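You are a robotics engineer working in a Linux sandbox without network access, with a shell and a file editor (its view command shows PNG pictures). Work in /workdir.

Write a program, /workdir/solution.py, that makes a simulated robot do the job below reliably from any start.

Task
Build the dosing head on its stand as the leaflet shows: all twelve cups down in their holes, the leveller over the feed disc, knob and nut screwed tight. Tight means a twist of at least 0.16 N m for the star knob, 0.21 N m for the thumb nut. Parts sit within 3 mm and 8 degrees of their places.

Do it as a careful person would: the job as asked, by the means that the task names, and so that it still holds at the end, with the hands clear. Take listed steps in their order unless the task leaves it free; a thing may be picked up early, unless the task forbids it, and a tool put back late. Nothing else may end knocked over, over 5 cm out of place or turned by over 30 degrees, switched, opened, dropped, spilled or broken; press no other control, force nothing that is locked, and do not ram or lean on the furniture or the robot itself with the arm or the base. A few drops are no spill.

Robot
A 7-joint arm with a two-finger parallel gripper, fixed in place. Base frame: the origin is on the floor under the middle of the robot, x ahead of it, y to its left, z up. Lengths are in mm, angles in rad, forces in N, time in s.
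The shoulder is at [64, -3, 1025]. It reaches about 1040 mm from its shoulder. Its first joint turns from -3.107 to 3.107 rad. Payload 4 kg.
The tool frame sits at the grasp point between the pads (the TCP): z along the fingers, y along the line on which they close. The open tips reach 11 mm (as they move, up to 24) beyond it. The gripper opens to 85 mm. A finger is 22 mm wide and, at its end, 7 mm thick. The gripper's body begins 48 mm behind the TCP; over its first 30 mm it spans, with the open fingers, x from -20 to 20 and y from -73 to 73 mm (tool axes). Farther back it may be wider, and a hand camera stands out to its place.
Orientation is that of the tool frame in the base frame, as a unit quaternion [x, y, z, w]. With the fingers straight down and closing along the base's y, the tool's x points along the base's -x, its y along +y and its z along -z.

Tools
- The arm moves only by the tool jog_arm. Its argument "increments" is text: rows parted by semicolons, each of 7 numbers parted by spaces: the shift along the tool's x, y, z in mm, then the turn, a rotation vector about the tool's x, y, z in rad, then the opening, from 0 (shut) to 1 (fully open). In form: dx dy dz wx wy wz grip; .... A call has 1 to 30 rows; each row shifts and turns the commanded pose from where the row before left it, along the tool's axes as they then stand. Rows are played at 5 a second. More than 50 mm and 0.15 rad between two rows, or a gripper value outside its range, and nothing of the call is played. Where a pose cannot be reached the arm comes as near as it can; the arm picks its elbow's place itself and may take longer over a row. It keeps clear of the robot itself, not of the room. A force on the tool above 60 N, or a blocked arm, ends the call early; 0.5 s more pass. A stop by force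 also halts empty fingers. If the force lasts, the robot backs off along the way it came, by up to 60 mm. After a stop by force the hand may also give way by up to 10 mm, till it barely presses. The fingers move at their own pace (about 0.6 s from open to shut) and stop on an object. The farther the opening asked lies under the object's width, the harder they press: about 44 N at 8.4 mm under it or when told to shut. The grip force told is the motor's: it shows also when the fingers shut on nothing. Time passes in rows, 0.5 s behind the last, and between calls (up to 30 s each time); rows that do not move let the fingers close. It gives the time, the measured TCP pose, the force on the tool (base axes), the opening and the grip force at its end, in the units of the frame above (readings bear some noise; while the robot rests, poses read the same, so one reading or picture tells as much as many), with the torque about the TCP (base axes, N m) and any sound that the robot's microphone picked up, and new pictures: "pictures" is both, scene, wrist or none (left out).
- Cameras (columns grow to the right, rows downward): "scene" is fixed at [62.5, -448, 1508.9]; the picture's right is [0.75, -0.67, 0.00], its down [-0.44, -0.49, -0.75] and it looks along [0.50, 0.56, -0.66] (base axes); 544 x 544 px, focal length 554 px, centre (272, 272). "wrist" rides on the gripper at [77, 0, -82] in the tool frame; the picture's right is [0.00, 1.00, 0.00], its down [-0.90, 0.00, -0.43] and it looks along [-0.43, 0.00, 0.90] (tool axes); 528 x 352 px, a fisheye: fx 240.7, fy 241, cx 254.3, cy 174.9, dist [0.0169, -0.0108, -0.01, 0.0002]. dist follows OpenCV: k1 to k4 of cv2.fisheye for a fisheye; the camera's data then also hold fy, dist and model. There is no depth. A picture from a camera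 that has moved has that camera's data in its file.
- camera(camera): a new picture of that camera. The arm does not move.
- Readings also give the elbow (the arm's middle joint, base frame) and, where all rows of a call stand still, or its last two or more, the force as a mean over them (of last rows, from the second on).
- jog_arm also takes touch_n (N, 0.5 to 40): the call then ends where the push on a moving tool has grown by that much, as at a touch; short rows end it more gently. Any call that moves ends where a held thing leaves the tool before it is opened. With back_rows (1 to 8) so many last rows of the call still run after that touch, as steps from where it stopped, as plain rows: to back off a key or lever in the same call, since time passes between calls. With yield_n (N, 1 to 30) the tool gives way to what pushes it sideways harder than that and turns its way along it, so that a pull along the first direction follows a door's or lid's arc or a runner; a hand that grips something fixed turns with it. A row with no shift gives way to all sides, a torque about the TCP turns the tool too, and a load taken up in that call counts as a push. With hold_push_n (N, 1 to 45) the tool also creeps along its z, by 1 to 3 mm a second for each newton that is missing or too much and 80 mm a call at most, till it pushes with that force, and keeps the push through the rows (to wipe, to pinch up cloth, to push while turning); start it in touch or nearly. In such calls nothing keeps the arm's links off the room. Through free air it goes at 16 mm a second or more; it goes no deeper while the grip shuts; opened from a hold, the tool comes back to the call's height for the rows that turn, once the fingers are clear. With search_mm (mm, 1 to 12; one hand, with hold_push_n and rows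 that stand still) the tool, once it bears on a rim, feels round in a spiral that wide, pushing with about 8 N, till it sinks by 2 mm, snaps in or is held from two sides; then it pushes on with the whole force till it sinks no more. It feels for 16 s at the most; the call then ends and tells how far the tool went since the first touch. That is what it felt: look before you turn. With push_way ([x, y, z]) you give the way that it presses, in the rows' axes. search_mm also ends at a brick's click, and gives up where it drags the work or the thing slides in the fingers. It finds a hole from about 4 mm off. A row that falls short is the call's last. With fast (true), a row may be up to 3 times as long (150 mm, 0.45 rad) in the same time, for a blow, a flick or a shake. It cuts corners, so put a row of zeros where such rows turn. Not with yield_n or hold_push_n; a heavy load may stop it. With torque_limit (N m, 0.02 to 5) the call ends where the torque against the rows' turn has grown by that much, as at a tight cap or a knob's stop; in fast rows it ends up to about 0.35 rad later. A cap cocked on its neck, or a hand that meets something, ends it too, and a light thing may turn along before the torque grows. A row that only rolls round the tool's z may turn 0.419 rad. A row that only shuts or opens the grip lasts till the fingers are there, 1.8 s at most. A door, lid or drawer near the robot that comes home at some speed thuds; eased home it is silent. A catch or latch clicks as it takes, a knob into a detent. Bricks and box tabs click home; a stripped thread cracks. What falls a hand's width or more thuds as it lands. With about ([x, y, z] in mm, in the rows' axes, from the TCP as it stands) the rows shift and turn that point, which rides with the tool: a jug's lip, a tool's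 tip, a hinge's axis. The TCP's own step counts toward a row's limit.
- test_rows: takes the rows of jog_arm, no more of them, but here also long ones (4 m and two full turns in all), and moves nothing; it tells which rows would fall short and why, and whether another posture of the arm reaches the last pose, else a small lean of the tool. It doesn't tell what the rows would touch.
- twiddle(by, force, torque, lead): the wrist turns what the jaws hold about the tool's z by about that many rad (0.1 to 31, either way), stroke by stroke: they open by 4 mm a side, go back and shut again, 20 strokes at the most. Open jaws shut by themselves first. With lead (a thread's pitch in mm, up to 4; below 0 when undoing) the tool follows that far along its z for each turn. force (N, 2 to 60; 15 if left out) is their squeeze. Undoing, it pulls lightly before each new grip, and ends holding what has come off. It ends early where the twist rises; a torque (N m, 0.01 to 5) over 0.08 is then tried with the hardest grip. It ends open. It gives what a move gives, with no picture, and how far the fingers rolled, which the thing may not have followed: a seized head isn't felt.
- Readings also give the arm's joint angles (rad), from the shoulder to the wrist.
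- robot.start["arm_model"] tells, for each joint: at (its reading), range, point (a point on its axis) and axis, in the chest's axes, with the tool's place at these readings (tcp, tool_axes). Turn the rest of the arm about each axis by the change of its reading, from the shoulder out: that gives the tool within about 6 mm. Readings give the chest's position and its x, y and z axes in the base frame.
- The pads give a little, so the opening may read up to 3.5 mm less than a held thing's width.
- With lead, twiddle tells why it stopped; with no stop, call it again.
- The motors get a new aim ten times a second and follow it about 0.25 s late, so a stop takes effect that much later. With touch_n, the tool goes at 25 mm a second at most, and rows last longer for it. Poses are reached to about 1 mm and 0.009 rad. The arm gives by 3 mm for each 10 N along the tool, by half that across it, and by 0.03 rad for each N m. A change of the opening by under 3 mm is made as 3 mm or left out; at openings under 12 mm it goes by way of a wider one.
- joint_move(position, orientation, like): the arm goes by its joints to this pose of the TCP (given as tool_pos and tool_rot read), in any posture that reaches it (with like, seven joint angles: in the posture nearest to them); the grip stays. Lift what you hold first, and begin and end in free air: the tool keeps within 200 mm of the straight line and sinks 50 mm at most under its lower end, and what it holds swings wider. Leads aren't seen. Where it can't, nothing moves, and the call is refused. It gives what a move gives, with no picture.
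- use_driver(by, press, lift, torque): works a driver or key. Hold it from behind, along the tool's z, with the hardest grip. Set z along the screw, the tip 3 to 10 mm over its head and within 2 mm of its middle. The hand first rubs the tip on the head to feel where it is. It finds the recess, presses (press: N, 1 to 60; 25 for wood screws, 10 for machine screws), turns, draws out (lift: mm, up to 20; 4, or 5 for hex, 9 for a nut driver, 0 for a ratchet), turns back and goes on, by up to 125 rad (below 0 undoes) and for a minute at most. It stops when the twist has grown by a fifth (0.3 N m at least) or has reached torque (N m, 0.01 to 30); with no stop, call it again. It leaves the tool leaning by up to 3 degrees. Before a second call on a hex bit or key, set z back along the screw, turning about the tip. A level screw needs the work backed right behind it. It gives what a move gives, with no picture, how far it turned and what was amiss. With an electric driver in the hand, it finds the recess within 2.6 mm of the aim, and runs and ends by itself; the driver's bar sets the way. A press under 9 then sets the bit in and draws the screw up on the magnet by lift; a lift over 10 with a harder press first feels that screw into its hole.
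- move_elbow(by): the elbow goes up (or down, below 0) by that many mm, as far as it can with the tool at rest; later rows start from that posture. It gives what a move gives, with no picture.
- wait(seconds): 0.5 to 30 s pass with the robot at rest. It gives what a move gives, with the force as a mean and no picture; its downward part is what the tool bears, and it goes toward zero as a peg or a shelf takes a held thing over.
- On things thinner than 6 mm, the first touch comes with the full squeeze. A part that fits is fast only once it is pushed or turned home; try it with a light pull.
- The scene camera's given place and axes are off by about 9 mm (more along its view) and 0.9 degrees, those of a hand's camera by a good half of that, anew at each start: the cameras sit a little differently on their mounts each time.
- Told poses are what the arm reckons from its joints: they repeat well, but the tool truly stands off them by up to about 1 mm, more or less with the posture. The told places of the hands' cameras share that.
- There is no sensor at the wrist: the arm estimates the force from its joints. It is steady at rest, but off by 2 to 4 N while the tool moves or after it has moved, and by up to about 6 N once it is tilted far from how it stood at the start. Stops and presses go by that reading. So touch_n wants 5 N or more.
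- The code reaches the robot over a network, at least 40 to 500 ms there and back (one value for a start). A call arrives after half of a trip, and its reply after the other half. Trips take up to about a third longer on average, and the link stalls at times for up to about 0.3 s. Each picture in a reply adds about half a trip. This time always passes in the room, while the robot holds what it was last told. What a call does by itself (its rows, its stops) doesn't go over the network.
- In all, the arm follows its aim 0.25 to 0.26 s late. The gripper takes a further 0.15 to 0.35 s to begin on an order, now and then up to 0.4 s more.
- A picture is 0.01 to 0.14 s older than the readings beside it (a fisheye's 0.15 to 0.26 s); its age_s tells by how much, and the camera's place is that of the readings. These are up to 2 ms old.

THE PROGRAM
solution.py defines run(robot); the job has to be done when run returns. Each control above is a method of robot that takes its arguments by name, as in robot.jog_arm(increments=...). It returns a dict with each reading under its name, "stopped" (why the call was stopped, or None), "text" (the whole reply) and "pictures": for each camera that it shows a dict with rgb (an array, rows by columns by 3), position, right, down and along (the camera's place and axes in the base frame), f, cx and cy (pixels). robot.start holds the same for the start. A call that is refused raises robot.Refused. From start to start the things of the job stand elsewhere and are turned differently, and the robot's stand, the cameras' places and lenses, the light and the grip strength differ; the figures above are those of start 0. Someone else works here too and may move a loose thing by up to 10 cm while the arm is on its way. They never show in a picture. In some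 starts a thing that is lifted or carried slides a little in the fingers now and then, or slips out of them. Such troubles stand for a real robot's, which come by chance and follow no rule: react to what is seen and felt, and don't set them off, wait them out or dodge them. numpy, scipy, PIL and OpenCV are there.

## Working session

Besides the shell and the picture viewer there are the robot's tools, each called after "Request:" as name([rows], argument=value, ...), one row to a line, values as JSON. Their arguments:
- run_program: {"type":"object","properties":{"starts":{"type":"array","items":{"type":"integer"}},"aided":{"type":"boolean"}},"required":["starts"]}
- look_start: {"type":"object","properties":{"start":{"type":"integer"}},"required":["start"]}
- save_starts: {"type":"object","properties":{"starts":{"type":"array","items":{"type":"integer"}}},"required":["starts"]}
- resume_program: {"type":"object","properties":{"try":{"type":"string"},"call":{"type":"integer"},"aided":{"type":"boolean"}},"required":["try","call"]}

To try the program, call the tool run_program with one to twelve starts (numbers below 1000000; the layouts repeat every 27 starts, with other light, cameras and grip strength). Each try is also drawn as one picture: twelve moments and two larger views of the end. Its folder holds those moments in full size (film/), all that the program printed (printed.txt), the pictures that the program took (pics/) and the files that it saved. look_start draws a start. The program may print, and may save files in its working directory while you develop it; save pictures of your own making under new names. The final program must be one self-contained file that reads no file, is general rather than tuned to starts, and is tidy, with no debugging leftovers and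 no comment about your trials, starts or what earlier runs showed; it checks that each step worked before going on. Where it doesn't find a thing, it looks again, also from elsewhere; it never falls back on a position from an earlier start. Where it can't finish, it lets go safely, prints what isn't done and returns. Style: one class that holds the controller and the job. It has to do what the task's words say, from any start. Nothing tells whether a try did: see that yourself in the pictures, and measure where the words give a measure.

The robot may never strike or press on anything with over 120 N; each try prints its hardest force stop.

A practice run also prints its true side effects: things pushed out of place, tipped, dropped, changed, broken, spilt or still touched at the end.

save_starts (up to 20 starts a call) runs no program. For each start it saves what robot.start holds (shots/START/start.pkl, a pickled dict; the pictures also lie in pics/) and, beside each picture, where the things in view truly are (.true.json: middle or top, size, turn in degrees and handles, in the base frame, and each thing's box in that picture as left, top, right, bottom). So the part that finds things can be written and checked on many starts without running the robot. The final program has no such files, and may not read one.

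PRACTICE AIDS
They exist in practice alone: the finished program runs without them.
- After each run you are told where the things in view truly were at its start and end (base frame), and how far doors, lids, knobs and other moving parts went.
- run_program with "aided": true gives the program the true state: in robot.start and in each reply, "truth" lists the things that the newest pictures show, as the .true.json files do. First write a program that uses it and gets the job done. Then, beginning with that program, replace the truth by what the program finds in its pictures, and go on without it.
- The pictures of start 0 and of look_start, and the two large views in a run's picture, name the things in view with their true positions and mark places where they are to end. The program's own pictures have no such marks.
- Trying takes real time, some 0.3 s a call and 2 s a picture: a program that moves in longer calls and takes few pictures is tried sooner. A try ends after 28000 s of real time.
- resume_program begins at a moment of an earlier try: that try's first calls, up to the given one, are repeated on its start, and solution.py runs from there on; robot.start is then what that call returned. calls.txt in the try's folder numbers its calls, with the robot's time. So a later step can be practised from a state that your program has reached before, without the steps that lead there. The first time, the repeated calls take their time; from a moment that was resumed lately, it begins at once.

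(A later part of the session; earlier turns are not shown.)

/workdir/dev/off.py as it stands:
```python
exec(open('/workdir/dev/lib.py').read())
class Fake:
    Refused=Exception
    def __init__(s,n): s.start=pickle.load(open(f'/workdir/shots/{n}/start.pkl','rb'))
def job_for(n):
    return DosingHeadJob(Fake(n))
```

```bash
cd /workdir && sed -n 481,945p src/e_job.py
```

```text
    def free_spots(self, thing, rest):
        """Points of the bench, in easy reach and with room around, at which a thing may be left as the kind rest."""
        taken = self.relief(0, but=None if is_disc(thing.kind) and rest is thing.kind else thing) > BENCH + 1
        room = cv2.distanceTransform((~taken).astype(np.uint8), cv2.DIST_L2, 5) - extent_of(rest) - 5
        spots = []
        for radius, bearing in grid(range(380, 840, 10), np.arange(-0.9, 1.4, 0.015)):
            point = self.shoulder * (1, 1, 0) + radius * unit(bearing) + UP * BENCH
            column, row = (point[:2] - self.shoulder[:2] + self.MAP_REACH).astype(int)
            space = min(room[row, column], self.depth_in_area(point) + 15, 70)
            if space > 0:
                way = np.linalg.norm((point - thing.pose[:3, 3])[:2])
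                spots.append((space - abs(radius - 540) / 8 - way / 25, point))
        chosen = []
        for _, spot in sorted(spots, key=lambda item: -item[0]):
            if len(chosen) < 8 and all(np.linalg.norm(spot - other) > 50 for other in chosen):
                chosen.append(spot)
        return chosen

    def handiest(self, thing, kind, poses):
        """Of the poses at which a thing may be left lying as this kind, those from which it is best stood up."""
        grip, reliefs = kind.grips[0], self.reliefs(thing)
        hands = np.array([grasp(grip, heading, lean) for heading, lean in grid(grip.headings, self.LEANS)])
        goals = poses @ frame(middle_of(kind) - middle_of(kind.part)) @ np.linalg.inv(kind.body)
        puts = self.judge(goals, hands, grip.release, reliefs, self.SET_DOWN_DROP)[0].reshape(len(goals), -1).min(0)
        picks = self.judge(poses, hands, grip.opening, reliefs)[0].reshape(len(poses), -1)
        costs = (picks + puts).min(1, initial=100)
        return poses[costs < costs.min() + 6]

    def parking(self, thing, rest):
        """Poses that leave a thing on a free spot of the bench as the kind rest."""
        turns = np.arange(24) * TURN / 24 if thing.kind.period or rest.period else [0.0]
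        spots = self.free_spots(thing, rest)[:4 if thing.kind is rest.part else None]
        poses = np.array([upright(spot, turn) @ frame(-middle_of(rest)) for spot in spots for turn in turns])
        if spots and rest.solids:
            poses = self.handiest(thing, rest, poses)
        return [pose @ rest.body @ np.linalg.inv(thing.kind.body) for pose in poses]

    def judge(self, poses, hands, opening, reliefs, drop=0.0):
        """For each pose of a part and each hand on it: the cost of going straight down, and how far short to stop."""
        cloud, poses = hand_cloud(opening), np.array(poses)[:, None]
        lifted = poses.copy()
        lifted[..., 2, 3] = BENCH + self.TRAVEL_HEIGHT
        tools, raised = (poses @ hands).reshape(-1, 4, 4), (lifted @ hands).reshape(-1, 4, 4)
        costs = np.maximum(strain(self.shoulder, tools), strain(self.shoulder, raised))
        costs += 100 * ((abs(tools[:, 2, 1]) > 0.1) | (tools[:, 2, 2] > -0.4))     # fingers level, and pointing down
        short = np.full(len(tools), 100.0)
        easy = np.flatnonzero(costs < 100)
        short[easy] = np.maximum(0, 1.5 - self.headroom(reliefs[0], tools[easy], cloud).min(-1, initial=100))
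        costs += 0.4 * short + 100 * (short > drop)
        easy = np.flatnonzero(costs < 100)
        sight = np.linspace((62, 0, -62), (15, 0, 12), 12)
        for relief in reliefs[1:]:
            room = self.headroom(relief, tools[easy], np.vstack([cloud] + [sight] * 4)) + short[easy, None]
            costs[easy] += np.minimum(np.clip(1 - room, 0, 8).sum(-1) / 30, 5)
        return costs, short

    def reliefs(self, but=None):
        return [self.relief(margin, but) for margin in (2.5, 6, 12)]

    def plan_grasp(self, thing, grips, goals, drop=0.0, leans=LEANS):
        """The best grip and tool pose (in the part's frame) that suit both the part's place and one of the goals."""
        kind, reliefs, tried = thing.kind, self.reliefs(thing), self.tried(thing)
        best, plan = 100.0, None
        for (rank, grip), lean in itertools.product(enumerate(grips), leans):
            cost = 2.0 * (lean != 0) + 2.0 * abs(lean) + 4.0 * (lean < 0) + 8 * rank
            if cost > best:
                continue
            headings = np.array(grip.headings or np.arange(48) * TURN / 48)
            hands = np.array([grasp(grip, heading, lean) for heading in headings])
            picks = self.judge([thing.pose], hands, grip.opening, self.reliefs() if grip.askew else reliefs)[0]
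            picks += 15 * sum(abs(thing.pose @ hands - tool)[:, :3, :3].max((1, 2)) < 0.35 for tool in tried)
            if cost + picks.min() > best:
                continue
            puts = self.judge(goals, hands, grip.release, reliefs, drop)[0].reshape(len(goals), -1)
            skews = wrap(headings, np.pi) * grip.askew
            alike = abs(wrap((headings - skews)[:, None] - headings, kind.period)) < 0.01 if kind.period else True
            costs = cost + picks + 12 * skews ** 2 + np.where(alike, puts.min(0), np.inf).min(-1)
            if costs.min() < best:
                best, plan = costs.min(), SimpleNamespace(grip=grip, hand=hands[costs.argmin()])
        log('plan', kind.name, round(best, 1), plan and (round(float(plan.hand[2, 0]), 2), plan.grip.width, plan.grip.tips))  #DEV
        return plan

    def plan_release(self, goals, drop=0.0):
        """The best goal for the held part, turned as suits the hand, and how far above it to let go."""
        if not goals:
            raise RuntimeError(f'there is no room for the {self.held.kind.name}')
        turns = np.arange(0, TURN - 0.01, self.held.kind.period or TURN / 48)
        poses = np.array([goal @ upright((0, 0, 0), turn) for goal in goals for turn in turns])
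        hand = np.linalg.inv(self.held.pose)
        costs, short = self.judge(poses, hand, self.held.grip.release, self.reliefs(), drop + 2)
        best = costs.argmin()
        log('release', poses[best][:3, 3].round(1), round(costs[best], 1), round(short[best], 1))  #DEV
        if costs[best] >= 100:
            raise RuntimeError(f'the {self.held.kind.name} cannot be put down as it is held')
        return poses[best], short[best]

    # ------------------------------------------------------------ taking and putting

    def approach(self, thing, plan):
        """Brings the open fingers over a thing. Returns False if it, or what stands round it, is not as expected."""
        kind, before = thing.kind, thing.pose
        self.opening = plan.grip.opening
        view = self.look_from(before @ plan.hand)
        self.update_map([view], before[:3, 3], 150)
        if not any(other is thing for other in self.loose) or any(self.short_of(part) for part, _, _ in self.lost):
            return False
        turn = yaw_of(thing.pose) - yaw_of(before)
        thing.pose = upright(thing.pose[:3, 3], yaw_of(before) + (wrap(turn, kind.period) if kind.period else 0))
        if self.judge([thing.pose], plan.hand, self.opening, [self.relief(1.5, thing)])[0][0] >= 100:
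            return False
        if self.lower(shifted(thing.pose @ plan.hand, UP * (kind.height - plan.grip.tips + 14))) > 3:
            self.forget(thing, rests_of(kind.part))
            raise RuntimeError(f'the hand met something above the {kind.name}')
        close = self.view_on(self.look(), thing)
        if sample(close.clear, project(close, apply(thing.pose, kind.patch))).mean() < 0.4:     # too hidden to tell
            log('hidden')  #DEV
            return True
        thing.pose, sure = locate(close, kind, thing.pose)
        log('sure', kind.name, round(sure, 2))  #DEV
        if sure < (0.3 if kind is kind.part else 0.2):
            self.forget(thing, () if kind is kind.part else rests_of(kind.part))
            return False
        self.learn_mount([view, close], [thing])
        thing.pose = locate(close, kind, thing.pose)[0]
        return True

    def pick(self, thing, plan):
        """Grips a thing. Returns False if it is not there as expected."""
        if not self.approach(thing, plan):
            return False
        kind, rests, tool = thing.kind, rests_of(thing.kind.part), thing.pose @ plan.hand
        self.move([shifted(tool, UP * (self.aim[2, 3] - tool[2, 3] - 4))])
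        if self.lower(tool) > 3.5:
            self.forget(thing, rests)
            raise RuntimeError(f'the fingers met something beside the {kind.name}')
        self.set_opening(0, pictures='wrist')
        width = self.reply['grip_width']
        if not -4.8 < width - plan.grip.width < (FULL_OPENING if plan.grip.rough else 4.8):
            self.set_opening(plan.grip.opening)
            on_end = [rest for rest in rests if not rest.solids and not rest.slant]
            flipped = any(abs(width - rest.grips[0].width) < 2.5 for rest in on_end)
            self.forget(thing, [rest for rest in rests if rest is not kind or rest.solids or not flipped])
            return False
        self.loose = [other for other in self.loose if other is not thing]
        self.held = SimpleNamespace(kind=kind, grip=plan.grip, pose=self.measure_grasp(thing, plan.grip))
        return True

    def measure_grasp(self, thing, grip):
        """The pose in the tool frame of a thing just gripped. It is midway between the pads."""
        view, kind = self.view_on(make_view(self.reply, self.mount, self.balance), thing), thing.kind
        to_tool = np.linalg.inv(view.tool)

        def centred(pose):
            return shifted(pose, -view.tool[:3, 1] * apply(to_tool @ pose, np.array([grip.x, 0, grip.tips]))[1])

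        pose = centred(thing.pose)
        if grip.askew:
            pose = pose @ upright((grip.x, 0, 0), wrap(heading_of(view.tool) - yaw_of(pose), np.pi))
            tries = grid(np.arange(-25, 25.1) - grip.x, np.arange(-0.4, 0.41, 0.04))
            pose = best_of([view], kind, [pose @ upright((x, 0, 0), turn) for x, turn in tries])
        pose = fit([view], kind, pose, upright_spread(kind, 0.6))
        log('grasp', *[apply(to_tool @ p, np.array([grip.x, 0, grip.tips])) for p in (thing.pose, pose)], support([view], kind, pose), self.reply['grip_width'])  #DEV
        return to_tool @ (pose if grip.askew else centred(pose))

    def check_hold(self, view):
        """Measures the held part afresh, as it may slide in the fingers. Returns whether it has moved much."""
        kind, pose = self.held.kind, view.tool @ self.held.pose
        slides = np.arange(-14, 4.1, 0.5)
        scores = support([view], kind, [shifted(pose, UP * slide) for slide in slides]) - 0.01 * abs(slides)
        slid = shifted(pose, UP * slides[scores.argmax()])
        slid = fit([view], kind, slid, [0.1, 0.1, 0.7, 0, 0, 0.01 * bool(kind.period)])
        pivot = view.tool @ frame((0, 0, fingertip(self.held.grip.width) - 6))
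        tilted = [pivot @ frame(turn=(0, tilt, 0)) @ np.linalg.inv(pivot) @ pose for tilt in 0.06 * np.arange(-5, 6)]
        shifts = grid(np.arange(-4, 4.1), np.arange(-12, 3.1)) @ [unit(heading_of(view.tool)), UP]
        moved = best_of([view], kind, [shifted(start, shift) for start in tilted for shift in shifts])
        moved = fit([view], kind, moved, [1, 1, 1, 0.03, 0.03, 0.03 * bool(kind.period)])
        plain, free = support([view], kind, slid)[0], support([view], kind, moved)[0]
        dislodged = free > plain + 0.25 and abs(apply(moved - slid, body_points(kind))).max() > 2.5
        log('hold', support([view], kind, pose).round(2), round(plain, 2), (slid - pose)[:3, 3], round(free, 2), (moved - pose)[:3, 3], moved[:2, 2], truth_of(self, kind, slid), round(heading_of(view.tool), 2), 'MOVED' * int(dislodged))  #DEV
        self.held.pose = np.linalg.inv(view.tool) @ (moved if dislodged else slid)
        return dislodged or abs(slid - pose)[2, 3] > 4

    def tool_for(self, pose, above=0.0):
        """The tool pose that has the held part at this pose, or that far above it."""
        return shifted(pose, UP * above) @ np.linalg.inv(self.held.pose)

    def let_go(self):
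        width, self.held = self.reply['grip_width'], None
        self.set_opening(width + 9)

    def set_down(self, rest=None, trusted=True):
        """Puts the held part on a free spot of the bench: as it was taken, or tipped into the kind rest.

        Unless it stands upright and is trusted to, it is looked at afresh before it is taken again.
        """
        kind, trusted = self.held.kind, trusted and not self.held.grip.rough
        thing = make_thing(kind, self.tool @ self.held.pose)
        thing.pose, above = self.plan_release(self.parking(thing, rest or kind), self.SET_DOWN_DROP)
        self.travel(self.tool_for(thing.pose))
        if self.check_hold(self.look()):
            self.travel(self.tool_for(thing.pose))
        if self.lower(self.tool_for(thing.pose, above - 1), touch=6) > 11:
            raise RuntimeError(f'the {kind.name} met something above the bench')
        self.let_go()
        if kind is kind.part and not rest and trusted:
            self.loose.append(thing)
        else:
            self.lost.append((kind.part, centre_of(thing), rests_of(kind.part)))

    def shift(self, thing, rest=None):
        """Takes a thing and sets it down in easy reach. Returns False if there is no way to hold it for that."""
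        goals = self.parking(thing, rest or thing.kind)
        grips = thing.kind.grips + ([] if rest else rough_grips(thing.kind))
        plan = goals and self.plan_grasp(thing, grips, goals, self.SET_DOWN_DROP)
        if plan and self.pick(thing, plan):
            self.set_down(rest)
        return bool(plan)

    def make_room(self, thing):
        """Shifts a thing or else the nearest of its neighbours. Returns False if none of them can be held."""
        others = [other for other in self.loose if other is not thing]
        others.sort(key=lambda other: gap(other.pose, thing.pose) - other.kind.radius / 2)
        near = [other for other in others if gap(other.pose, thing.pose) - other.kind.radius < 90]
        return any(self.shift(one) for one in [thing] + near)

    def acquire(self, step):
        """Gets the step's part into the hand, held so that it can be fitted.

        A fallen part is first stood up, an awkward one is set down nearer, and a crowded one is given room.
        """
        for _ in range(14):
            thing = self.find(step.kind)
            if thing.kind is not step.kind:
                if self.shift(thing, thing.kind.righted):
                    continue
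            elif on_bench(thing):
                leans = [0.0] if step.plumb else self.LEANS
                plan = self.plan_grasp(thing, step.kind.grips, self.homes(step), step.drop, leans)
                if plan and self.pick(thing, plan):
                    return
                if plan:
                    continue
            if not self.make_room(thing):
                self.forget(thing, rests_of(step.kind))
                raise RuntimeError(f'the {thing.kind.name} cannot be gripped where it is')
        raise RuntimeError(f'the {step.kind.name} could not be taken')

    # ------------------------------------------------------------ fitting

    def measure_disc(self, view, kind):
        """Fits a disc on the spindle, with its cups, to a picture. This also tells the spindle's axis."""
        disc, model = self.latest(kind), top_of(kind)
        cups = [t for t in self.built if t.kind is (WIDE_CUP if kind is CUP_DISC else NARROW_CUP)]
        for cup in cups:
            centre = (np.linalg.inv(disc.pose) @ cup.pose)[:3, 3]
            free = np.linalg.norm(model.edges[:, :2] - centre[:2], axis=1) > cup.kind.radius + 1
            model.edges = np.vstack([model.edges[free], top_of(cup.kind).edges + (*centre, 0, 0, 0)])
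        if self.held:
            view = without(view, [apply(view.tool @ self.held.pose, 1.05 * body_points(self.held.kind))])
        pose = fit([view], model, disc.pose, [1, 1, 0, 0, 0, 0.03], (4, 2.5, 1.5, 1.5))
        log('disc', pose[:2, 3], np.degrees(yaw_of(pose)).round(1), support([view], model, pose))  #DEV
        if support([view], model, pose)[0] > 0.45:
            for thing in cups:
                thing.pose = pose @ np.linalg.inv(disc.pose) @ thing.pose
            disc.pose = pose
            self.axes.append(pose[:2, 3])
            self.stand.pose[:2, 3] = np.mean(self.axes, axis=0)

    def line_up(self, step):
        """Carries the held part to just over its place. Returns its pose when home, and how far above to let go."""
        ahead = step.entry - step.foot
        for _ in range(3):
            home, above = self.plan_release(self.homes(step), step.drop)
            self.travel(self.tool_for(home))
            self.lower(self.tool_for(home, ahead + 12))
            view = self.look()
            if not self.check_hold(view):
                break
            if step.plumb:
                raise RuntimeError(f'the {step.kind.name} has shifted in the fingers')
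        if is_cup(step.kind):
            self.measure_disc(view, step.place)
            home = upright(min(self.homes(step), key=lambda hole: gap(hole, home))[:3, 3], yaw_of(home))
        for height in (6, 3.5):
            self.move([self.tool_for(home, ahead + height)])
        log('entry', (self.tool @ self.held.pose - home)[:3, 3])  #DEV
        return home, above

    def height_over(self, pose):
        return (self.tool @ self.held.pose - pose)[2, 3]

    def feel_in(self, step, home, above):
        """Gets a part that bears on a rim to go in, by small shifts and turns. Returns the pose at which it did."""
        stuck = self.tool[2, 3]
        if lean_of(self.tool) < 0.06 and not is_disc(step.kind) and not is_cup(step.kind):
            self.follow([], still=3, hold_push_n=9, search_mm=4)
            shift = (self.tool @ self.held.pose - home)[:3, 3] * (1, 1, 0)
            log('search', shift, self.height_over(home), self.reply['stopped'])  #DEV
            if self.tool[2, 3] < stuck - 3:
                return shifted(home, shift * min(1, 1.5 / np.linalg.norm(shift)))
        self.move([shifted(self.aim, UP * 3)])
        self.check_hold(self.look())
        height = self.height_over(home)
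        turns = [(0, 0, turn) for turn in (0.03, -0.03, 0.06, -0.06) if is_disc(step.kind) or step.kind is LEVELLER]
        rings = ((1.3, 6),) if is_cup(step.kind) else ((1.1, 6), (2.2, 10), (3.3, 14))
        shifts = [radius * unit(angle) for radius, count in rings for angle in np.arange(count) * TURN / count]
        for x, y, turn in [(0, 0, 0)] + turns + shifts:
            trial = upright(home[:3, 3] + (x, y, 0), yaw_of(home) + turn)
            start = self.tool_for(trial, height)
            self.move([shifted(self.aim, UP * (start - self.aim)[2, 3]), start])
            self.follow([self.tool_for(trial, max(height - 9, above))], touch_n=7)
            if self.height_over(home) < max(height - 6.5, self.deep_enough(step, above)):
                log('probe', round(x, 1), round(y, 1), turn)  #DEV
                return trial
        raise RuntimeError(f'the {step.kind.name} does not go in')

    @staticmethod
    def deep_enough(step, above):
        """The height over its home under which a part has gone in as far as it can be brought."""
        return max(above + 3, step.inside)

    def insert(self, step):
        """Carries the held part to its place and lowers it in. Returns its pose when home."""
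        home, above = self.line_up(step)
        pose = home
        for _ in range(4):
            self.lower(self.tool_for(pose, above))
            if self.deep_enough(step, above) < self.height_over(home) < step.entry - step.foot - 4:
                self.lower(self.tool_for(pose, above), touch=13)
            log('lowered', round(self.height_over(home), 1), round(above, 1))  #DEV
            if self.height_over(home) < self.deep_enough(step, above):
                return home
            pose = self.feel_in(step, pose, above)
        raise RuntimeError(f'the {step.kind.name} does not go home')

    def tighten(self):
        """Screws the held part down until the twist rises, and once more to be sure. Returns whether it did."""
        self.held, stops = None, 0
        for _ in range(10):
            self.take(self.robot.twiddle(by=25, force=15, torque=self.TWIST, lead=self.THREAD_PITCH))
            self.opening = min(self.reply['grip_width'], FULL_OPENING)
            stops = stops + 1 if 'twist' in (self.reply['stopped'] or '') else 0
            log('twiddle', self.reply['tool_pos'], self.reply.get('fingers rolled'), self.reply['stopped'])  #DEV
            if stops == 2 or 'nothing' in (self.reply['stopped'] or ''):
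                break
        return stops == 2

    def standing_proud(self, view, thing):
        """How far a fitted part is above its place, going by its top face; None if it does not show."""
        kind = thing.kind
        turns = np.arange(0, kind.period, 0.1) if kind is KNOB else [0]
        moves = grid((-1, 0, 1), (-1, 0, 1), np.arange(-3, 30.1), turns)
        poses = [shifted(thing.pose @ upright((0, 0, 0), move[3]), move[:3]) for move in moves]
        scores = support([view], top_of(kind), poses) - 0.03 * abs(moves[:, :2]).sum(1)
        best, seated = scores.argmax(), scores[moves[:, 2] < 2.5].max()
        log('proud', moves[best], scores[best].round(2), seated.round(2), truth_of(self, kind, thing.pose))  #DEV
        if scores[best] < 0.3:
            return None
        return 0.0 if seated > scores[best] - 0.08 else moves[best, 2]

    def inspect(self, thing):
        """Lifts the open fingers off a part just put in. Returns a view of it, and how far it stands proud."""
        tips = self.aim[2, 3] - fingertip(0) * np.cos(lean_of(self.aim))
        self.move([shifted(self.aim, UP * max(thing.pose[2, 3] + thing.kind.height + 21 - tips, 10))])
        view = self.look()
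        proud = self.standing_proud(view, thing)
        if proud is None:
            self.opening = FULL_OPENING
            foot = thing.pose[:3, 3] * (1, 1, 0) + UP * BENCH
            proud = self.standing_proud(self.look_from(self.vantage(foot)), thing)
        if proud is None:
            self.lost.append((thing.kind, thing.pose[:3, 3], rests_of(thing.kind)))
            raise RuntimeError(f'the {thing.kind.name} is not in its place')
        return view, proud

    def screw_down(self, thing):
        """Tightens the held knob or nut, and takes hold again if it is not tight and down. Returns whether it is."""
        seated = self.tool_for(thing.pose)
        for again in (True, False):
            tight, proud = self.tighten(), self.inspect(thing)[1]
            if tight and not proud:
                return True
            if again:
                self.opening = 2 * thing.kind.radius + 14
                self.travel(seated)
                self.lower(shifted(seated, UP * proud))
        return False

    def release(self, thing):
        """Lets go of a part that is only put in, sees that it is down, and measures it for the parts that follow."""
        self.let_go()
        view, proud = self.inspect(thing)
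        if proud:
            self.loose.append(make_thing(thing.kind, shifted(thing.pose, UP * proud)))
            raise RuntimeError(f'the {thing.kind.name} stands {proud:.0f} mm proud')
        self.tick_off(thing)
        if is_disc(thing.kind):
            self.measure_disc(view, thing.kind)
        if thing.kind is SLEEVE:
            thing.pose = locate(view, top_of(SLEEVE), thing.pose)[0]

    def tick_off(self, thing):
        self.built.append(thing)
        self.steps.pop(0)
        self.letdowns.clear()

    def install(self):
        """Fits the next part and sees that it is home."""
        step = self.steps[0]
        self.acquire(step)
        thing = make_thing(step.kind, self.insert(step))
        if step.kind is not KNOB and step.kind is not NUT:
            self.release(thing)
        elif self.screw_down(thing):
            self.tick_off(thing)
        else:
            print(f'The {step.kind.name} does not come tight.')
            self.built.append(thing)
            self.given_up = True

    # ------------------------------------------------------------ the whole job

    def attempt(self, *actions):
        """Does the actions in turn. Returns False at a setback."""
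        try:
            for action in actions:
                action()
        except (RuntimeError, ValueError, cv2.error, self.robot.Refused) as setback:
            print(f'Setback: {setback}.')
            log('SETBACK', setback, '' if isinstance(setback, RuntimeError) else __import__('traceback').format_exc())  #DEV
            return False
        return True

    def persist(self, action, tries):
        """Does an action, and after a setback does it again, each time beginning with empty fingers."""
        return any(self.attempt(self.empty_hand, action) for _ in range(tries))

    def empty_hand(self):
        if self.held:
            self.set_down(trusted=False)

    def leave_here(self):
        """Lowers the held part on to whatever is under it and lets go."""
        self.lower(shifted(self.aim, -UP * 300))
        self.let_go()

    def stand_clear(self):
        """Goes up and back from the work."""
        bearing = self.bearing(self.tool[:3, 3])
        self.travel(self.eye_at(self.shoulder * (1, 1, 0) + 450 * unit(bearing) + UP * (BENCH + 350), bearing, 0.0))

    def work(self):
        going = self.persist(self.survey, 2)
        while going and self.steps and not self.given_up:
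            log('STEP', self.steps[0].kind.name, self.reply['clock'])  #DEV
            going = self.persist(self.install, 7)
        if not self.persist(self.stand_clear, 2) and self.held:
            self.attempt(self.leave_here)
            self.attempt(self.stand_clear)
        undone = ', '.join(step.kind.name for step in self.steps)
        print(f'Not fitted: {undone}.' if undone else 'The dosing head is built.')


def run(robot):
    DosingHeadJob(robot).work()
```

```bash
cd /workdir && sed -n '623,760p' runs/038_start62/log.txt | grep -v "^seen\|^route" | cut -c1-330
```

```text
STEP post sleeve 2505.2
plan post sleeve 5.3 (0.0, 22, 12)
  [pic 244 call 1053]
  [pic 245 call 1056]
sure post sleeve 0.96
  [pic 246 call 1059]
grasp [ 0.18  0.15 23.6 ] [-0.02 -0.25 23.6 ] [0.87] 22.0
release [564.9 163.  798. ] 5.3 0.0
DROPPED [564.2, 162.7, 916.0]
SETBACK the post sleeve slipped out of the fingers 
  [pic 247 call 1065]
  [pic 248 call 1069]
  [pic 249 call 1074]
suspects 24 [('toppled post sleeve', [540.0, 129.0, 740.0], 0.04, (0.06, 0.0, 0.09)), ('slanting post sleeve', [592.0, 197.0, 813.0], 0.03, (0.06, 0.02, 0.06)), ('toppled post sleeve', [595.0, 150.0, 750.0], 0.03, (0.05, 0.0, 0.07))] 
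  [pic 250 call 1077]
  [pic 251 call 1080]
  [pic 252 call 1083]
suspects 264 [('toppled post sleeve', [517.0, 229.0, 821.0], 0.31, (0.22, 0.11, 0.4)), ('post sleeve', [564.0, 164.0, 860.0], 0.02, (0.02, 0.06, 0.04)), ('slanting post sleeve', [418.0, 114.0, 740.0], 0.0, (0.23, 0.04, 0.31))] 
  [pic 253 call 1087]
  [pic 254 call 1091]
  [pic 255 call 1095]
suspects 24 [('toppled post sleeve', [518.0, 229.0, 820.0], 0.42, (0.25, 0.08, 0.56)), ('toppled post sleeve', [498.0, 212.0, 753.0], 0.12, (0.13, 0.01, 0.21)), ('slanting post sleeve', [514.0, 256.0, 740.0], 0.12, (0.15, 0.03, 0.22))] 
plan toppled post sleeve 100.0 None
plan toppled post sleeve 15.2 (0.0, 22, 9.0)
  [pic 256 call 1098]
  [pic 257 call 1101]
sure toppled post sleeve 0.78
  [pic 258 call 1104]
grasp [ 0.32 -0.17 23.9 ] [ 0.83 -0.25 23.9 ] [0.82] 22.0
release [460.2 433.5 740. ] 0.1 0.0
  [pic 259 call 1108]
hold [0.88] 0.88 [-0.    0.01 -0.54] 0.93 [0.81 3.38 2.49] [-0.07 -0.22]  1.33 
  [pic 260 call 1115]
  [pic 261 call 1120]
  [pic 262 call 1125]
suspects 24 [('toppled post sleeve', [460.0, 436.0, 740.0], 0.81, (0.42, 0.0, 1.08)), ('toppled post sleeve', [433.0, 416.0, 740.0], 0.03, (0.05, 0.0, 0.07)), ('toppled post sleeve', [475.0, 409.0, 740.0], 0.03, (0.05, 0.0, 0.07))] 
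plan toppled post sleeve 100.0 None
plan toppled post sleeve 0.1 (0.0, 22, 3.0)
  [pic 263 call 1129]
  [pic 264 call 1132]
sure toppled post sleeve 0.97
  [pic 265 call 1135]
grasp [-0.32  0.08 23.7 ] [ 0.01  0.06 23.7 ] [0.95] 22.0
release [389.2 306.8 740. ] 0.0 0.0
  [pic 266 call 1139]
hold [0.94] 0.93 [-0.01 -0.02  0.27] 0.92 [-0.11 -0.16 -0.17] [-0.04 -0.04]  0.78 
  [pic 267 call 1146]
  [pic 268 call 1151]
  [pic 269 call 1156]
suspects 24 [('toppled post sleeve', [389.0, 307.0, 740.0], 0.72, (0.39, 0.0, 1.05)), ('toppled post sleeve', [362.0, 291.0, 740.0], 0.04, (0.07, 0.0, 0.08))] 
plan toppled post sleeve 100.0 None
plan toppled post sleeve 0.0 (0.0, 22, 3.0)
  [pic 270 call 1160]
  [pic 271 call 1163]
sure toppled post sleeve 0.96
  [pic 272 call 1166]
grasp [ 0.09  0.75 23.8 ] [ 0.4 -0.1 23.8] [0.96] 22.0
release [460.2 433.5 740. ] 0.0 0.0
  [pic 273 call 1170]
hold [0.95] 0.95 [ 0.   -0.   -0.37] 0.95 [0.56 2.31 1.2 ] [-0.04 -0.17]  1.31 
  [pic 274 call 1177]
  [pic 275 call 1182]
  [pic 276 call 1187]
suspects 24 [('toppled post sleeve', [461.0, 433.0, 740.0], 0.81, (0.5, 0.0, 1.08))] 
plan toppled post sleeve 100.0 None
plan toppled post sleeve 0.0 (0.0, 22, 3.0)
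  [pic 277 call 1191]
  [pic 278 call 1194]
sure toppled post sleeve 0.97
  [pic 279 call 1197]
grasp [-0.22  0.43 24.  ] [-0.37  0.2  24.  ] [0.92] 21.6
release [389.2 306.8 740. ] 0.0 0.0
  [pic 280 call 1201]
hold [0.94] 0.95 [-0.   0.  -0.2] 0.74 [0.44 1.53 3.93] [0.21 0.2 ]  0.78 
  [pic 281 call 1208]
  [pic 282 call 1213]
  [pic 283 call 1218]
suspects 24 [('toppled post sleeve', [390.0, 307.0, 740.0], 0.75, (0.39, 0.01, 1.07)), ('toppled post sleeve', [360.0, 287.0, 740.0], 0.05, (0.07, 0.0, 0.11)), ('toppled post sleeve', [401.0, 276.0, 740.0], 0.03, (0.05, 0.0, 0.06))] 
plan toppled post sleeve 100.0 None
plan toppled post sleeve 0.0 (0.0, 22, 3.0)
  [pic 284 call 1222]
  [pic 285 call 1225]
sure toppled post sleeve 0.95
  [pic 286 call 1228]
grasp [ 0.27  0.26 23.4 ] [ 0.47  0.11 23.4 ] [0.96] 22.0
release [460.2 433.5 740. ] 0.0 0.0
  [pic 287 call 1232]
hold [0.95] 0.96 [ 0.02  0.01 -0.75] 0.96 [0.51 1.49 0.2 ] [-0.03 -0.12]  1.31 
  [pic 288 call 1239]
  [pic 289 call 1244]
  [pic 290 call 1249]
suspects 24 [('toppled post sleeve', [461.0, 433.0, 740.0], 0.81, (0.45, 0.0, 1.07))] 
plan toppled post sleeve 100.0 None
plan toppled post sleeve 0.0 (0.0, 22, 3.0)
  [pic 291 call 1253]
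  [pic 292 call 1256]
sure toppled post sleeve 0.97
  [pic 293 call 1259]
grasp [-0.45  0.06 23.9 ] [-0.56 -0.14 23.9 ] [0.96] 21.6
release [392.4 360.  740. ] 0.0 0.0
  [pic 294 call 1263]
hold [0.94] 0.96 [ 0.01 -0.01 -0.56] 0.96 [1.59 1.26 0.84] [-0.09 -0.08]  0.79 
  [pic 295 call 1270]
  [pic 296 call 1275]
  [pic 297 call 1280]
suspects 24 [('toppled post sleeve', [393.0, 360.0, 740.0], 0.73, (0.41, 0.01, 1.05)), ('toppled post sleeve', [407.0, 333.0, 740.0], 0.04, (0.06, 0.0, 0.08)), ('toppled post sleeve', [366.0, 344.0, 740.0], 0.04, (0.05, 0.0, 0.08))] 
plan toppled post sleeve 100.0 None
plan toppled post sleeve 0.0 (0.0, 22, 3.0)
  [pic 298 call 1284]
  [pic 299 call 1287]
sure toppled post sleeve 0.96
  [pic 300 call 1290]
grasp [ 0.07  0.15 23.4 ] [ 0.16  0.12 23.4 ] [0.93] 21.6
release [405.6 526.8 740. ] 0.0 0.0
  [pic 301 call 1294]
hold [0.97] 0.97 [-0.02 -0.02 -0.2 ] 0.96 [ 0.69  0.41 -0.34] [-0.1  -0.06]  0.52 
  [pic 302 call 1301]
  [pic 303 call 1306]
  [pic 304 call 1311]
suspects 24 [('toppled post sleeve', [405.0, 527.0, 740.0], 0.87, (0.42, 0.0, 1.04)), ('toppled post sleeve', [376.0, 513.0, 740.0], 0.05, (0.07, 0.0, 0.1)), ('toppled post sleeve', [431.0, 544.0, 740.0], 0.03, (0.05, 0.0, 0.06))] 
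plan toppled post sleeve 100.0 None
```

```bash
cd /workdir && cat dev/hook.py dev/exp_real.py dev/lib.py dev/ed.py dev/sum.sh
```

```text
# ================= development hook (not part of the final program)
import pickle as _pk, time as _tm
np.set_printoptions(suppress=True, precision=2, linewidth=250)
_LOG = []
def log(*a):
    with open('log.txt', 'a') as f: print(*a, file=f)
def truth_of(job, kind, pose, view=None):
    c = apply(pose @ kind.body, UP * kind.part.height / 2 + ((-27, 0, 0) if kind.part is LEVELLER else (0, 0, 0)))
    T = [t for t in getattr(job.robot, 'truth', []) if kind.part.name in t['name']]
    if not T: return ''
    t = min(T, key=lambda t: np.linalg.norm(np.array(t['centre']) - c))
    return 'true-believed %s tilt %s' % ((np.array(t['centre']) - c).round(1), t.get('tilt'))
class _Spy:
    def __init__(s, r): s._r = r; s.start = r.start; s.Refused = r.Refused; s.n = 0; s.pics = 0; s.truth = []; s.last = {}
    def __getattr__(s, name):
        f = getattr(s._r, name)
        def call(**k):
            r = f(**k); s.n += 1
            d = {**getattr(s, 'last', {}), **{a: b for a, b in r.items() if a not in ('pictures', 'text')}}; s.last = {a: b for a, b in d.items() if a != 'truth'}
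            if r.get('pictures'):
                s.pics += 1; s.truth = r.get('truth', [])
                d['pictures'] = {c: {a: b for a, b in p.items() if a != 'rgb'} for c, p in r['pictures'].items()}; d['pic'] = s.pics
                log('  [pic %d call %d]' % (s.pics, s.n))
            d['args'] = k; d['call'] = s.n; d['name'] = name
            with open('replies.pkl', 'ab') as g: _pk.dump(d, g)
            extra = [l for l in r['text'].split('\n') if l.split(':')[0] not in ('clock', 'tool_pos', 'tool_rot', 'ft_force', 'torque', 'grip_width', 'grasp_force', 'joint angles', 'elbow', 'chest position', 'chest axes', 'mean force', "joints allow a turn about the tool's z of", 'fingers rolled', 'strokes') and 'changed by as much' not in l and 'twist at' not in l]
            if extra and name not in ('camera', 'wait'): log('  ! call', s.n, r.get('clock'), r.get('tool_pos'), r.get('grip_width'), extra)
            return r
        return call
def _snap(job):
    pack = lambda t: (t.kind.name, t.pose.copy(), t.score)
    return dict(mount=job.mount, stand=job.stand and job.stand.pose.copy(), leaflet=job.leaflet, work_area=job.work_area, shoulder=job.shoulder,
                loose=[pack(t) for t in job.loose], built=[pack(t) for t in job.built], left=len(job.steps), pic=job.robot.pics, call=job.robot.n)
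class _Job(DosingHeadJob):
    snaps = None
    def _keep(s, tag, **more):
        s.snaps = (s.snaps or []) + [dict(_snap(s), tag=tag, **more)]; _pk.dump(s.snaps, open('snaps.pkl', 'wb'))
    def survey(s):
        super().survey(); s._keep('survey')
    def suspects(s, views, rests, middle, reach):
        s._keep('suspects', n=len(views), rests=[k.name for k in rests], middle=middle, reach=reach); return super().suspects(views, rests, middle, reach)
def run(robot):
    t = _tm.process_time(); job = _Job(_Spy(robot)); job.work(); _pk.dump(_snap(job), open('state.pkl', 'wb')); log('END cpu', round(_tm.process_time() - t), 'left', len(job.steps))
# practice only: the fingers open at a random moment of the first carry of chosen steps; the normal recovery follows
class _Slippery(_Spy):
    fuse=None; rng=np.random.default_rng(int(_tm.time()*1000)%100000)
    def jog_arm(s,**k):
        call=_Spy.__getattr__(s,'jog_arm'); rows=[r.split() for r in k['increments'].split(';')]
        if s.fuse is None or 'touch_n' in k: s.fuse=None; return call(**k)
        if s.fuse>=len(rows): s.fuse-=len(rows)+1; s.fuse=max(s.fuse,0); return call(**k)
        w='%.4f'%min(1,(s.last['grip_width']+14)/85); n=s.fuse; s.fuse=None
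        rows=rows[:n]+[r[:6]+[w] for r in rows[n:n+3]]+[['0']*6+[w]]*3
        r=call(increments='; '.join(' '.join(r) for r in rows),pictures='none'); log('DROPPED',r['tool_pos'])
        return {**r,'grip_width':0.0,'stopped':'left'}
class _Drop(_Job):
    done=set()
    def install(s):
        if len(STEPS)-len(s.steps)>max(WHICH): s.steps=[]; return
        super().install()
    def line_up(s, step):
        n=len(STEPS)-len(s.steps)
        if n in WHICH and n not in s.done:
            s.done.add(n); s.robot.fuse=int(s.robot.rng.integers(0,10))
        return super().line_up(step)
def run(robot):
    t=_tm.process_time(); job=_Drop(_Slippery(robot)); job.work(); _pk.dump(_snap(job), open('state.pkl', 'wb')); log('END cpu', round(_tm.process_time() - t), 'left', len(job.steps))
import sys,glob,pickle,json,time
exec(''.join(open(f).read() for f in sorted(glob.glob('/workdir/src/*.py'))))
def V(f,mount=np.eye(4)):
    r=pickle.load(open(f,'rb')); v=make_view(r,mount,np.ones(3)); v.reply=r; v.name=f.split('/')[-1][:-4]; return v
def save(f,rgb): cv2.imwrite(f,np.ascontiguousarray(np.clip(rgb,0,255).astype(np.uint8)[:,:,::-1]))
def tile(ims,cols):
    ims=list(ims)
    while len(ims)%cols: ims.append(ims[0]*0)
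    return np.vstack([np.hstack(ims[i:i+cols]) for i in range(0,len(ims),cols)])
def over(v,kind,pose,size=380,pad=10,txt=None):
    e=outline(kind,pose,v.camera[:3,3]); uv=project(v,apply(pose,e[:,:3])); m=(uv.min(0)+uv.max(0))/2; h=(uv.max(0)-uv.min(0)).max()/2+pad; sc=size/(2*h)
    im=cv2.warpAffine(np.clip(v.image,0,255).astype(np.uint8),np.array([[sc,0,size/2-m[0]*sc],[0,sc,size/2-m[1]*sc]]),(size,size),flags=cv2.INTER_CUBIC)
    ok=sample(v.clear,uv)>.99
    for u,o in zip((uv-m)*sc+size/2,ok): cv2.circle(im,(int(u[0]*16),int(u[1]*16)),18,(255,0,255) if o else (0,255,255),-1,cv2.LINE_AA,4)
    cv2.putText(im,txt or getattr(v,'name',''),(4,16),0,.5,(255,255,0),1); return im
np.set_printoptions(suppress=True,precision=2,linewidth=220)
def log(*a): print(*a)
def truth_of(*a): return ''
def replies(d):
    L=[]; f=open(d+'/replies.pkl','rb')
    while True:
        try: L.append(pickle.load(f))
        except EOFError: return L
def P(d,n,mount=np.eye(4),L=None):
    r=[r for r in (L or replies(d)) if r.get('pic')==n][0]
    r['pictures']['wrist']['rgb']=cv2.imread(sorted(glob.glob(d+'/pics/*_wrist.png'),key=lambda f:int(f.split('/')[-1].split('_')[0]))[n])[:,:,::-1].copy(); v=make_view(r,mount,np.ones(3)); v.reply=r; v.name=str(n); return v

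def state(d):
    return pickle.load(open(d+'/state.pkl','rb'))
def picks(d):
    """(kind name, [pic far, pic close, pic grasp]) from a run's log"""
    out=[]; pics=[]; name=None
    for l in open(d+'/log.txt'):
        if l.startswith('STEP'): name=' '.join(l.split()[1:-1])
        if l.startswith('  [pic'): pics.append(int(l.split()[1]))
        if l.startswith('grasp'): out.append((name,pics[-3:]))
    return out
KINDS={k.name:k for k,_ in COUNTS}
def sub(f,a,b):
    s=open(f).read(); assert s.count(a)==1,(f,a,s.count(a)); open(f,'w').write(s.replace(a,b))
def between(f,a,b,new):
    s=open(f).read(); assert s.count(a)==1,(f,a,s.count(a)); i=s.index(a); j=s.index(b,i+1); open(f,'w').write(s[:i]+new+s[j:])
A,B,C,D,J=('/workdir/src/'+n for n in ('a_head.py','b_shapes.py','c_hand.py','d_vision.py','e_job.py'))
#!/bin/bash
# short summary of unusual events in runs
for d in "$@"; do echo "== $d"; grep -E '^(mount|SETB|DROP|perched|forget|search|probe|END|  !)|MOVED' $d/log.txt | grep -v 'first touch' | cut -c1-170; done
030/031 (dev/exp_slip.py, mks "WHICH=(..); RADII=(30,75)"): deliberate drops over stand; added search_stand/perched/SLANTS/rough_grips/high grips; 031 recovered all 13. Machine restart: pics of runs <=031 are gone
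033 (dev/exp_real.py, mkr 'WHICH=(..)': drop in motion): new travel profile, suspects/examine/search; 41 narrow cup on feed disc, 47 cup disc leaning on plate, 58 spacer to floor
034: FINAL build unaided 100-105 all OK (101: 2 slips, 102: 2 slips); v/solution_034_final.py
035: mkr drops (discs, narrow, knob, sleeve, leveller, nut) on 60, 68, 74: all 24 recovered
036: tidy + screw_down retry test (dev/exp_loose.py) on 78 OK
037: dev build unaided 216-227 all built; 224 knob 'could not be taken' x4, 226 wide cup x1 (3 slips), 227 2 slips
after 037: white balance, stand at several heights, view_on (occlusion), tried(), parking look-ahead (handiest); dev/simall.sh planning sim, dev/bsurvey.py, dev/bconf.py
```

```bash
cd /workdir && cat dev/simright.py dev/simall.sh dev/bench.py
```

```text
# plans, with ideal execution, the recovery of parts fallen at random places
exec(open('/workdir/dev/bench.py').read())
log=lambda *a: None
CASES=((0,0),(2,0),(3,1),(7,0),(8,0),(10,0),(11,1),(16,0),(17,0),(18,0),(19,1)); SEED=0
exec(sys.argv[1])
class Sim(DosingHeadJob):
    def pick(s,thing,plan):
        s.loose=[t for t in s.loose if t is not thing]; s.held=SimpleNamespace(kind=thing.kind,grip=plan.grip,pose=np.linalg.inv(plan.hand)); s.src=thing; return True
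    def set_down(s,rest=None,trusted=True):
        kind=s.held.kind; pose,_=s.plan_release(s.parking(make_thing(kind,s.src.pose),rest or kind),s.SET_DOWN_DROP)
        rest=rest or kind; s.moves.append(('R' if rest is not kind else 's' if kind is not kind.part else 'o')+'~'*bool(s.held.grip.rough)); s.held=None
        p=pose@kind.body; q=p@np.linalg.inv(rest.body)
        if q[2,2]<0.999:
            c=apply(p,UP*rest.part.height/2); q=upright((*c[:2],BENCH),np.arctan2(p[1,2],p[0,2]))
        if rest.solids: q=upright(q[:3,3]+(*s.rng.normal(0,3,2),0),yaw_of(q)+s.rng.normal(0,0.08))
        s.loose.append(make_thing(rest,q))
def setup(S,idx,rng,upside):
    job=Sim(Fake(0)); job.shoulder=S['shoulder']; job.stand=make_thing(STAND,S['stand']); job.leaflet=S['leaflet']; job.work_area=S['work_area']
    job.loose=[make_thing(ALL[n],p,s) for n,p,s in S['loose']]; job.moves=[]; job.rng=rng
    for step in STEPS[:idx]:
        t=job.find(step.kind); job.loose=[o for o in job.loose if o is not t]; job.tick_off(make_thing(step.kind,job.homes(step)[0]))
    t=job.find(STEPS[idx].kind); job.loose=[o for o in job.loose if o is not t]
    kinds=[k for k in FALLS if k.part is t.kind]; k=t.kind if upside==2 else kinds[-1] if upside else kinds[0]; R=job.relief(4 if upside==2 else 1)
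    while True:
        p=upright(t.pose[:3,3]+(*rng.normal(0,45,2),0),rng.uniform(0,TURN))
        if job.headroom(R,p,body_points(k)*(1,1,0)).min()>-0.5 and job.depth_in_area(p[:3,3])>-50: break
    job.loose.append(make_thing(k,p)); return job,k,p
if __name__=='__main__' and len(sys.argv)>2:
  tot=bad=0
  for d in sys.argv[2:]:
    S=pickle.load(open(d+'/snaps.pkl','rb'))[0]; o=[]; t0=time.time()
    if len(S['loose'])<20: continue
    for n,(idx,up) in enumerate(CASES):
        job,k,p=setup(S,idx,np.random.default_rng(SEED+n+int(d.split('start')[1])*100),up)
        try: job.acquire(STEPS[idx]); r=''.join(job.moves)
        except RuntimeError as e: r='FAIL(%s r%d)'%(''.join(job.moves)[:6],gap(p,frame(job.shoulder))); bad+=1
        tot+=1; o+=['%d/%d:%s'%(n,idx,r)]*(len(r.replace('~',''))>2-(up==2))
    if o: print(d[5:],*o,'%.0fs'%(time.time()-t0),flush=True)
  print(bad,'of',tot)
export OMP_NUM_THREADS=1; cd /workdir
(timeout 570 python3 dev/simright.py "$1" $(sed -n '1~2p' dev/layouts.txt) > /tmp/s1.txt 2>&1 & timeout 570 python3 dev/simright.py "$1" $(sed -n '2~2p' dev/layouts.txt) > /tmp/s2.txt 2>&1; wait); cat /tmp/s1.txt /tmp/s2.txt
exec(open('/workdir/dev/off.py').read())
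ALL={k.name:k for k in FALLS+SLANTS}; ALL.update(KINDS)
_R={}
def cases(d,tags=('recognise','stand','suspects'),maxn=3):
    return [S for S in pickle.load(open(d+'/snaps.pkl','rb')) if S['tag'] in tags and S['n']<=maxn]
def load(d,S):
    L=_R.setdefault(d,None) or replies(d); _R[d]=L
    job=job_for(0); job.shoulder=S['shoulder']; job.mount=S['mount']; job.stand=make_thing(STAND,S['stand']); job.leaflet=S['leaflet']; job.work_area=S['work_area']
    job.loose=[make_thing(ALL[n],p,s) for n,p,s in S['loose']]; job.built=[make_thing(ALL[n],p,s) for n,p,s in S['built']]
    if S['tag']=='stand': job.loose=[t for t in job.loose if on_bench(t)]
    job.steps=STEPS[len(STEPS)-S['left']:]
    vs=[P(d,n,job.mount,L) for n in range(S['pic']-S['n']+1,S['pic']+1)]
    part=KINDS[S['part']] if 'part' in S else ALL[S['rests'][0]].part
    T=[]
    for v in vs:
        for t in v.reply.get('truth',[]):
            c=np.array(t['centre'])
            if part.name in t['name'] and all(np.linalg.norm(c-centre_of(k))>8 for k in job.loose+job.built) and all(np.linalg.norm(c-u['centre'])>3 for u in T): T.append(t)
    return job,vs,part,T
def crop(v,c,size=200,half=45):
    m=project(v,np.array(c,float)[None])[0]; sc=size/(2*half)
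    return cv2.warpAffine(np.clip(v.image,0,255).astype(np.uint8),np.array([[sc,0,size/2-m[0]*sc],[0,sc,size/2-m[1]*sc]]),(size,size),flags=cv2.INTER_CUBIC)
```

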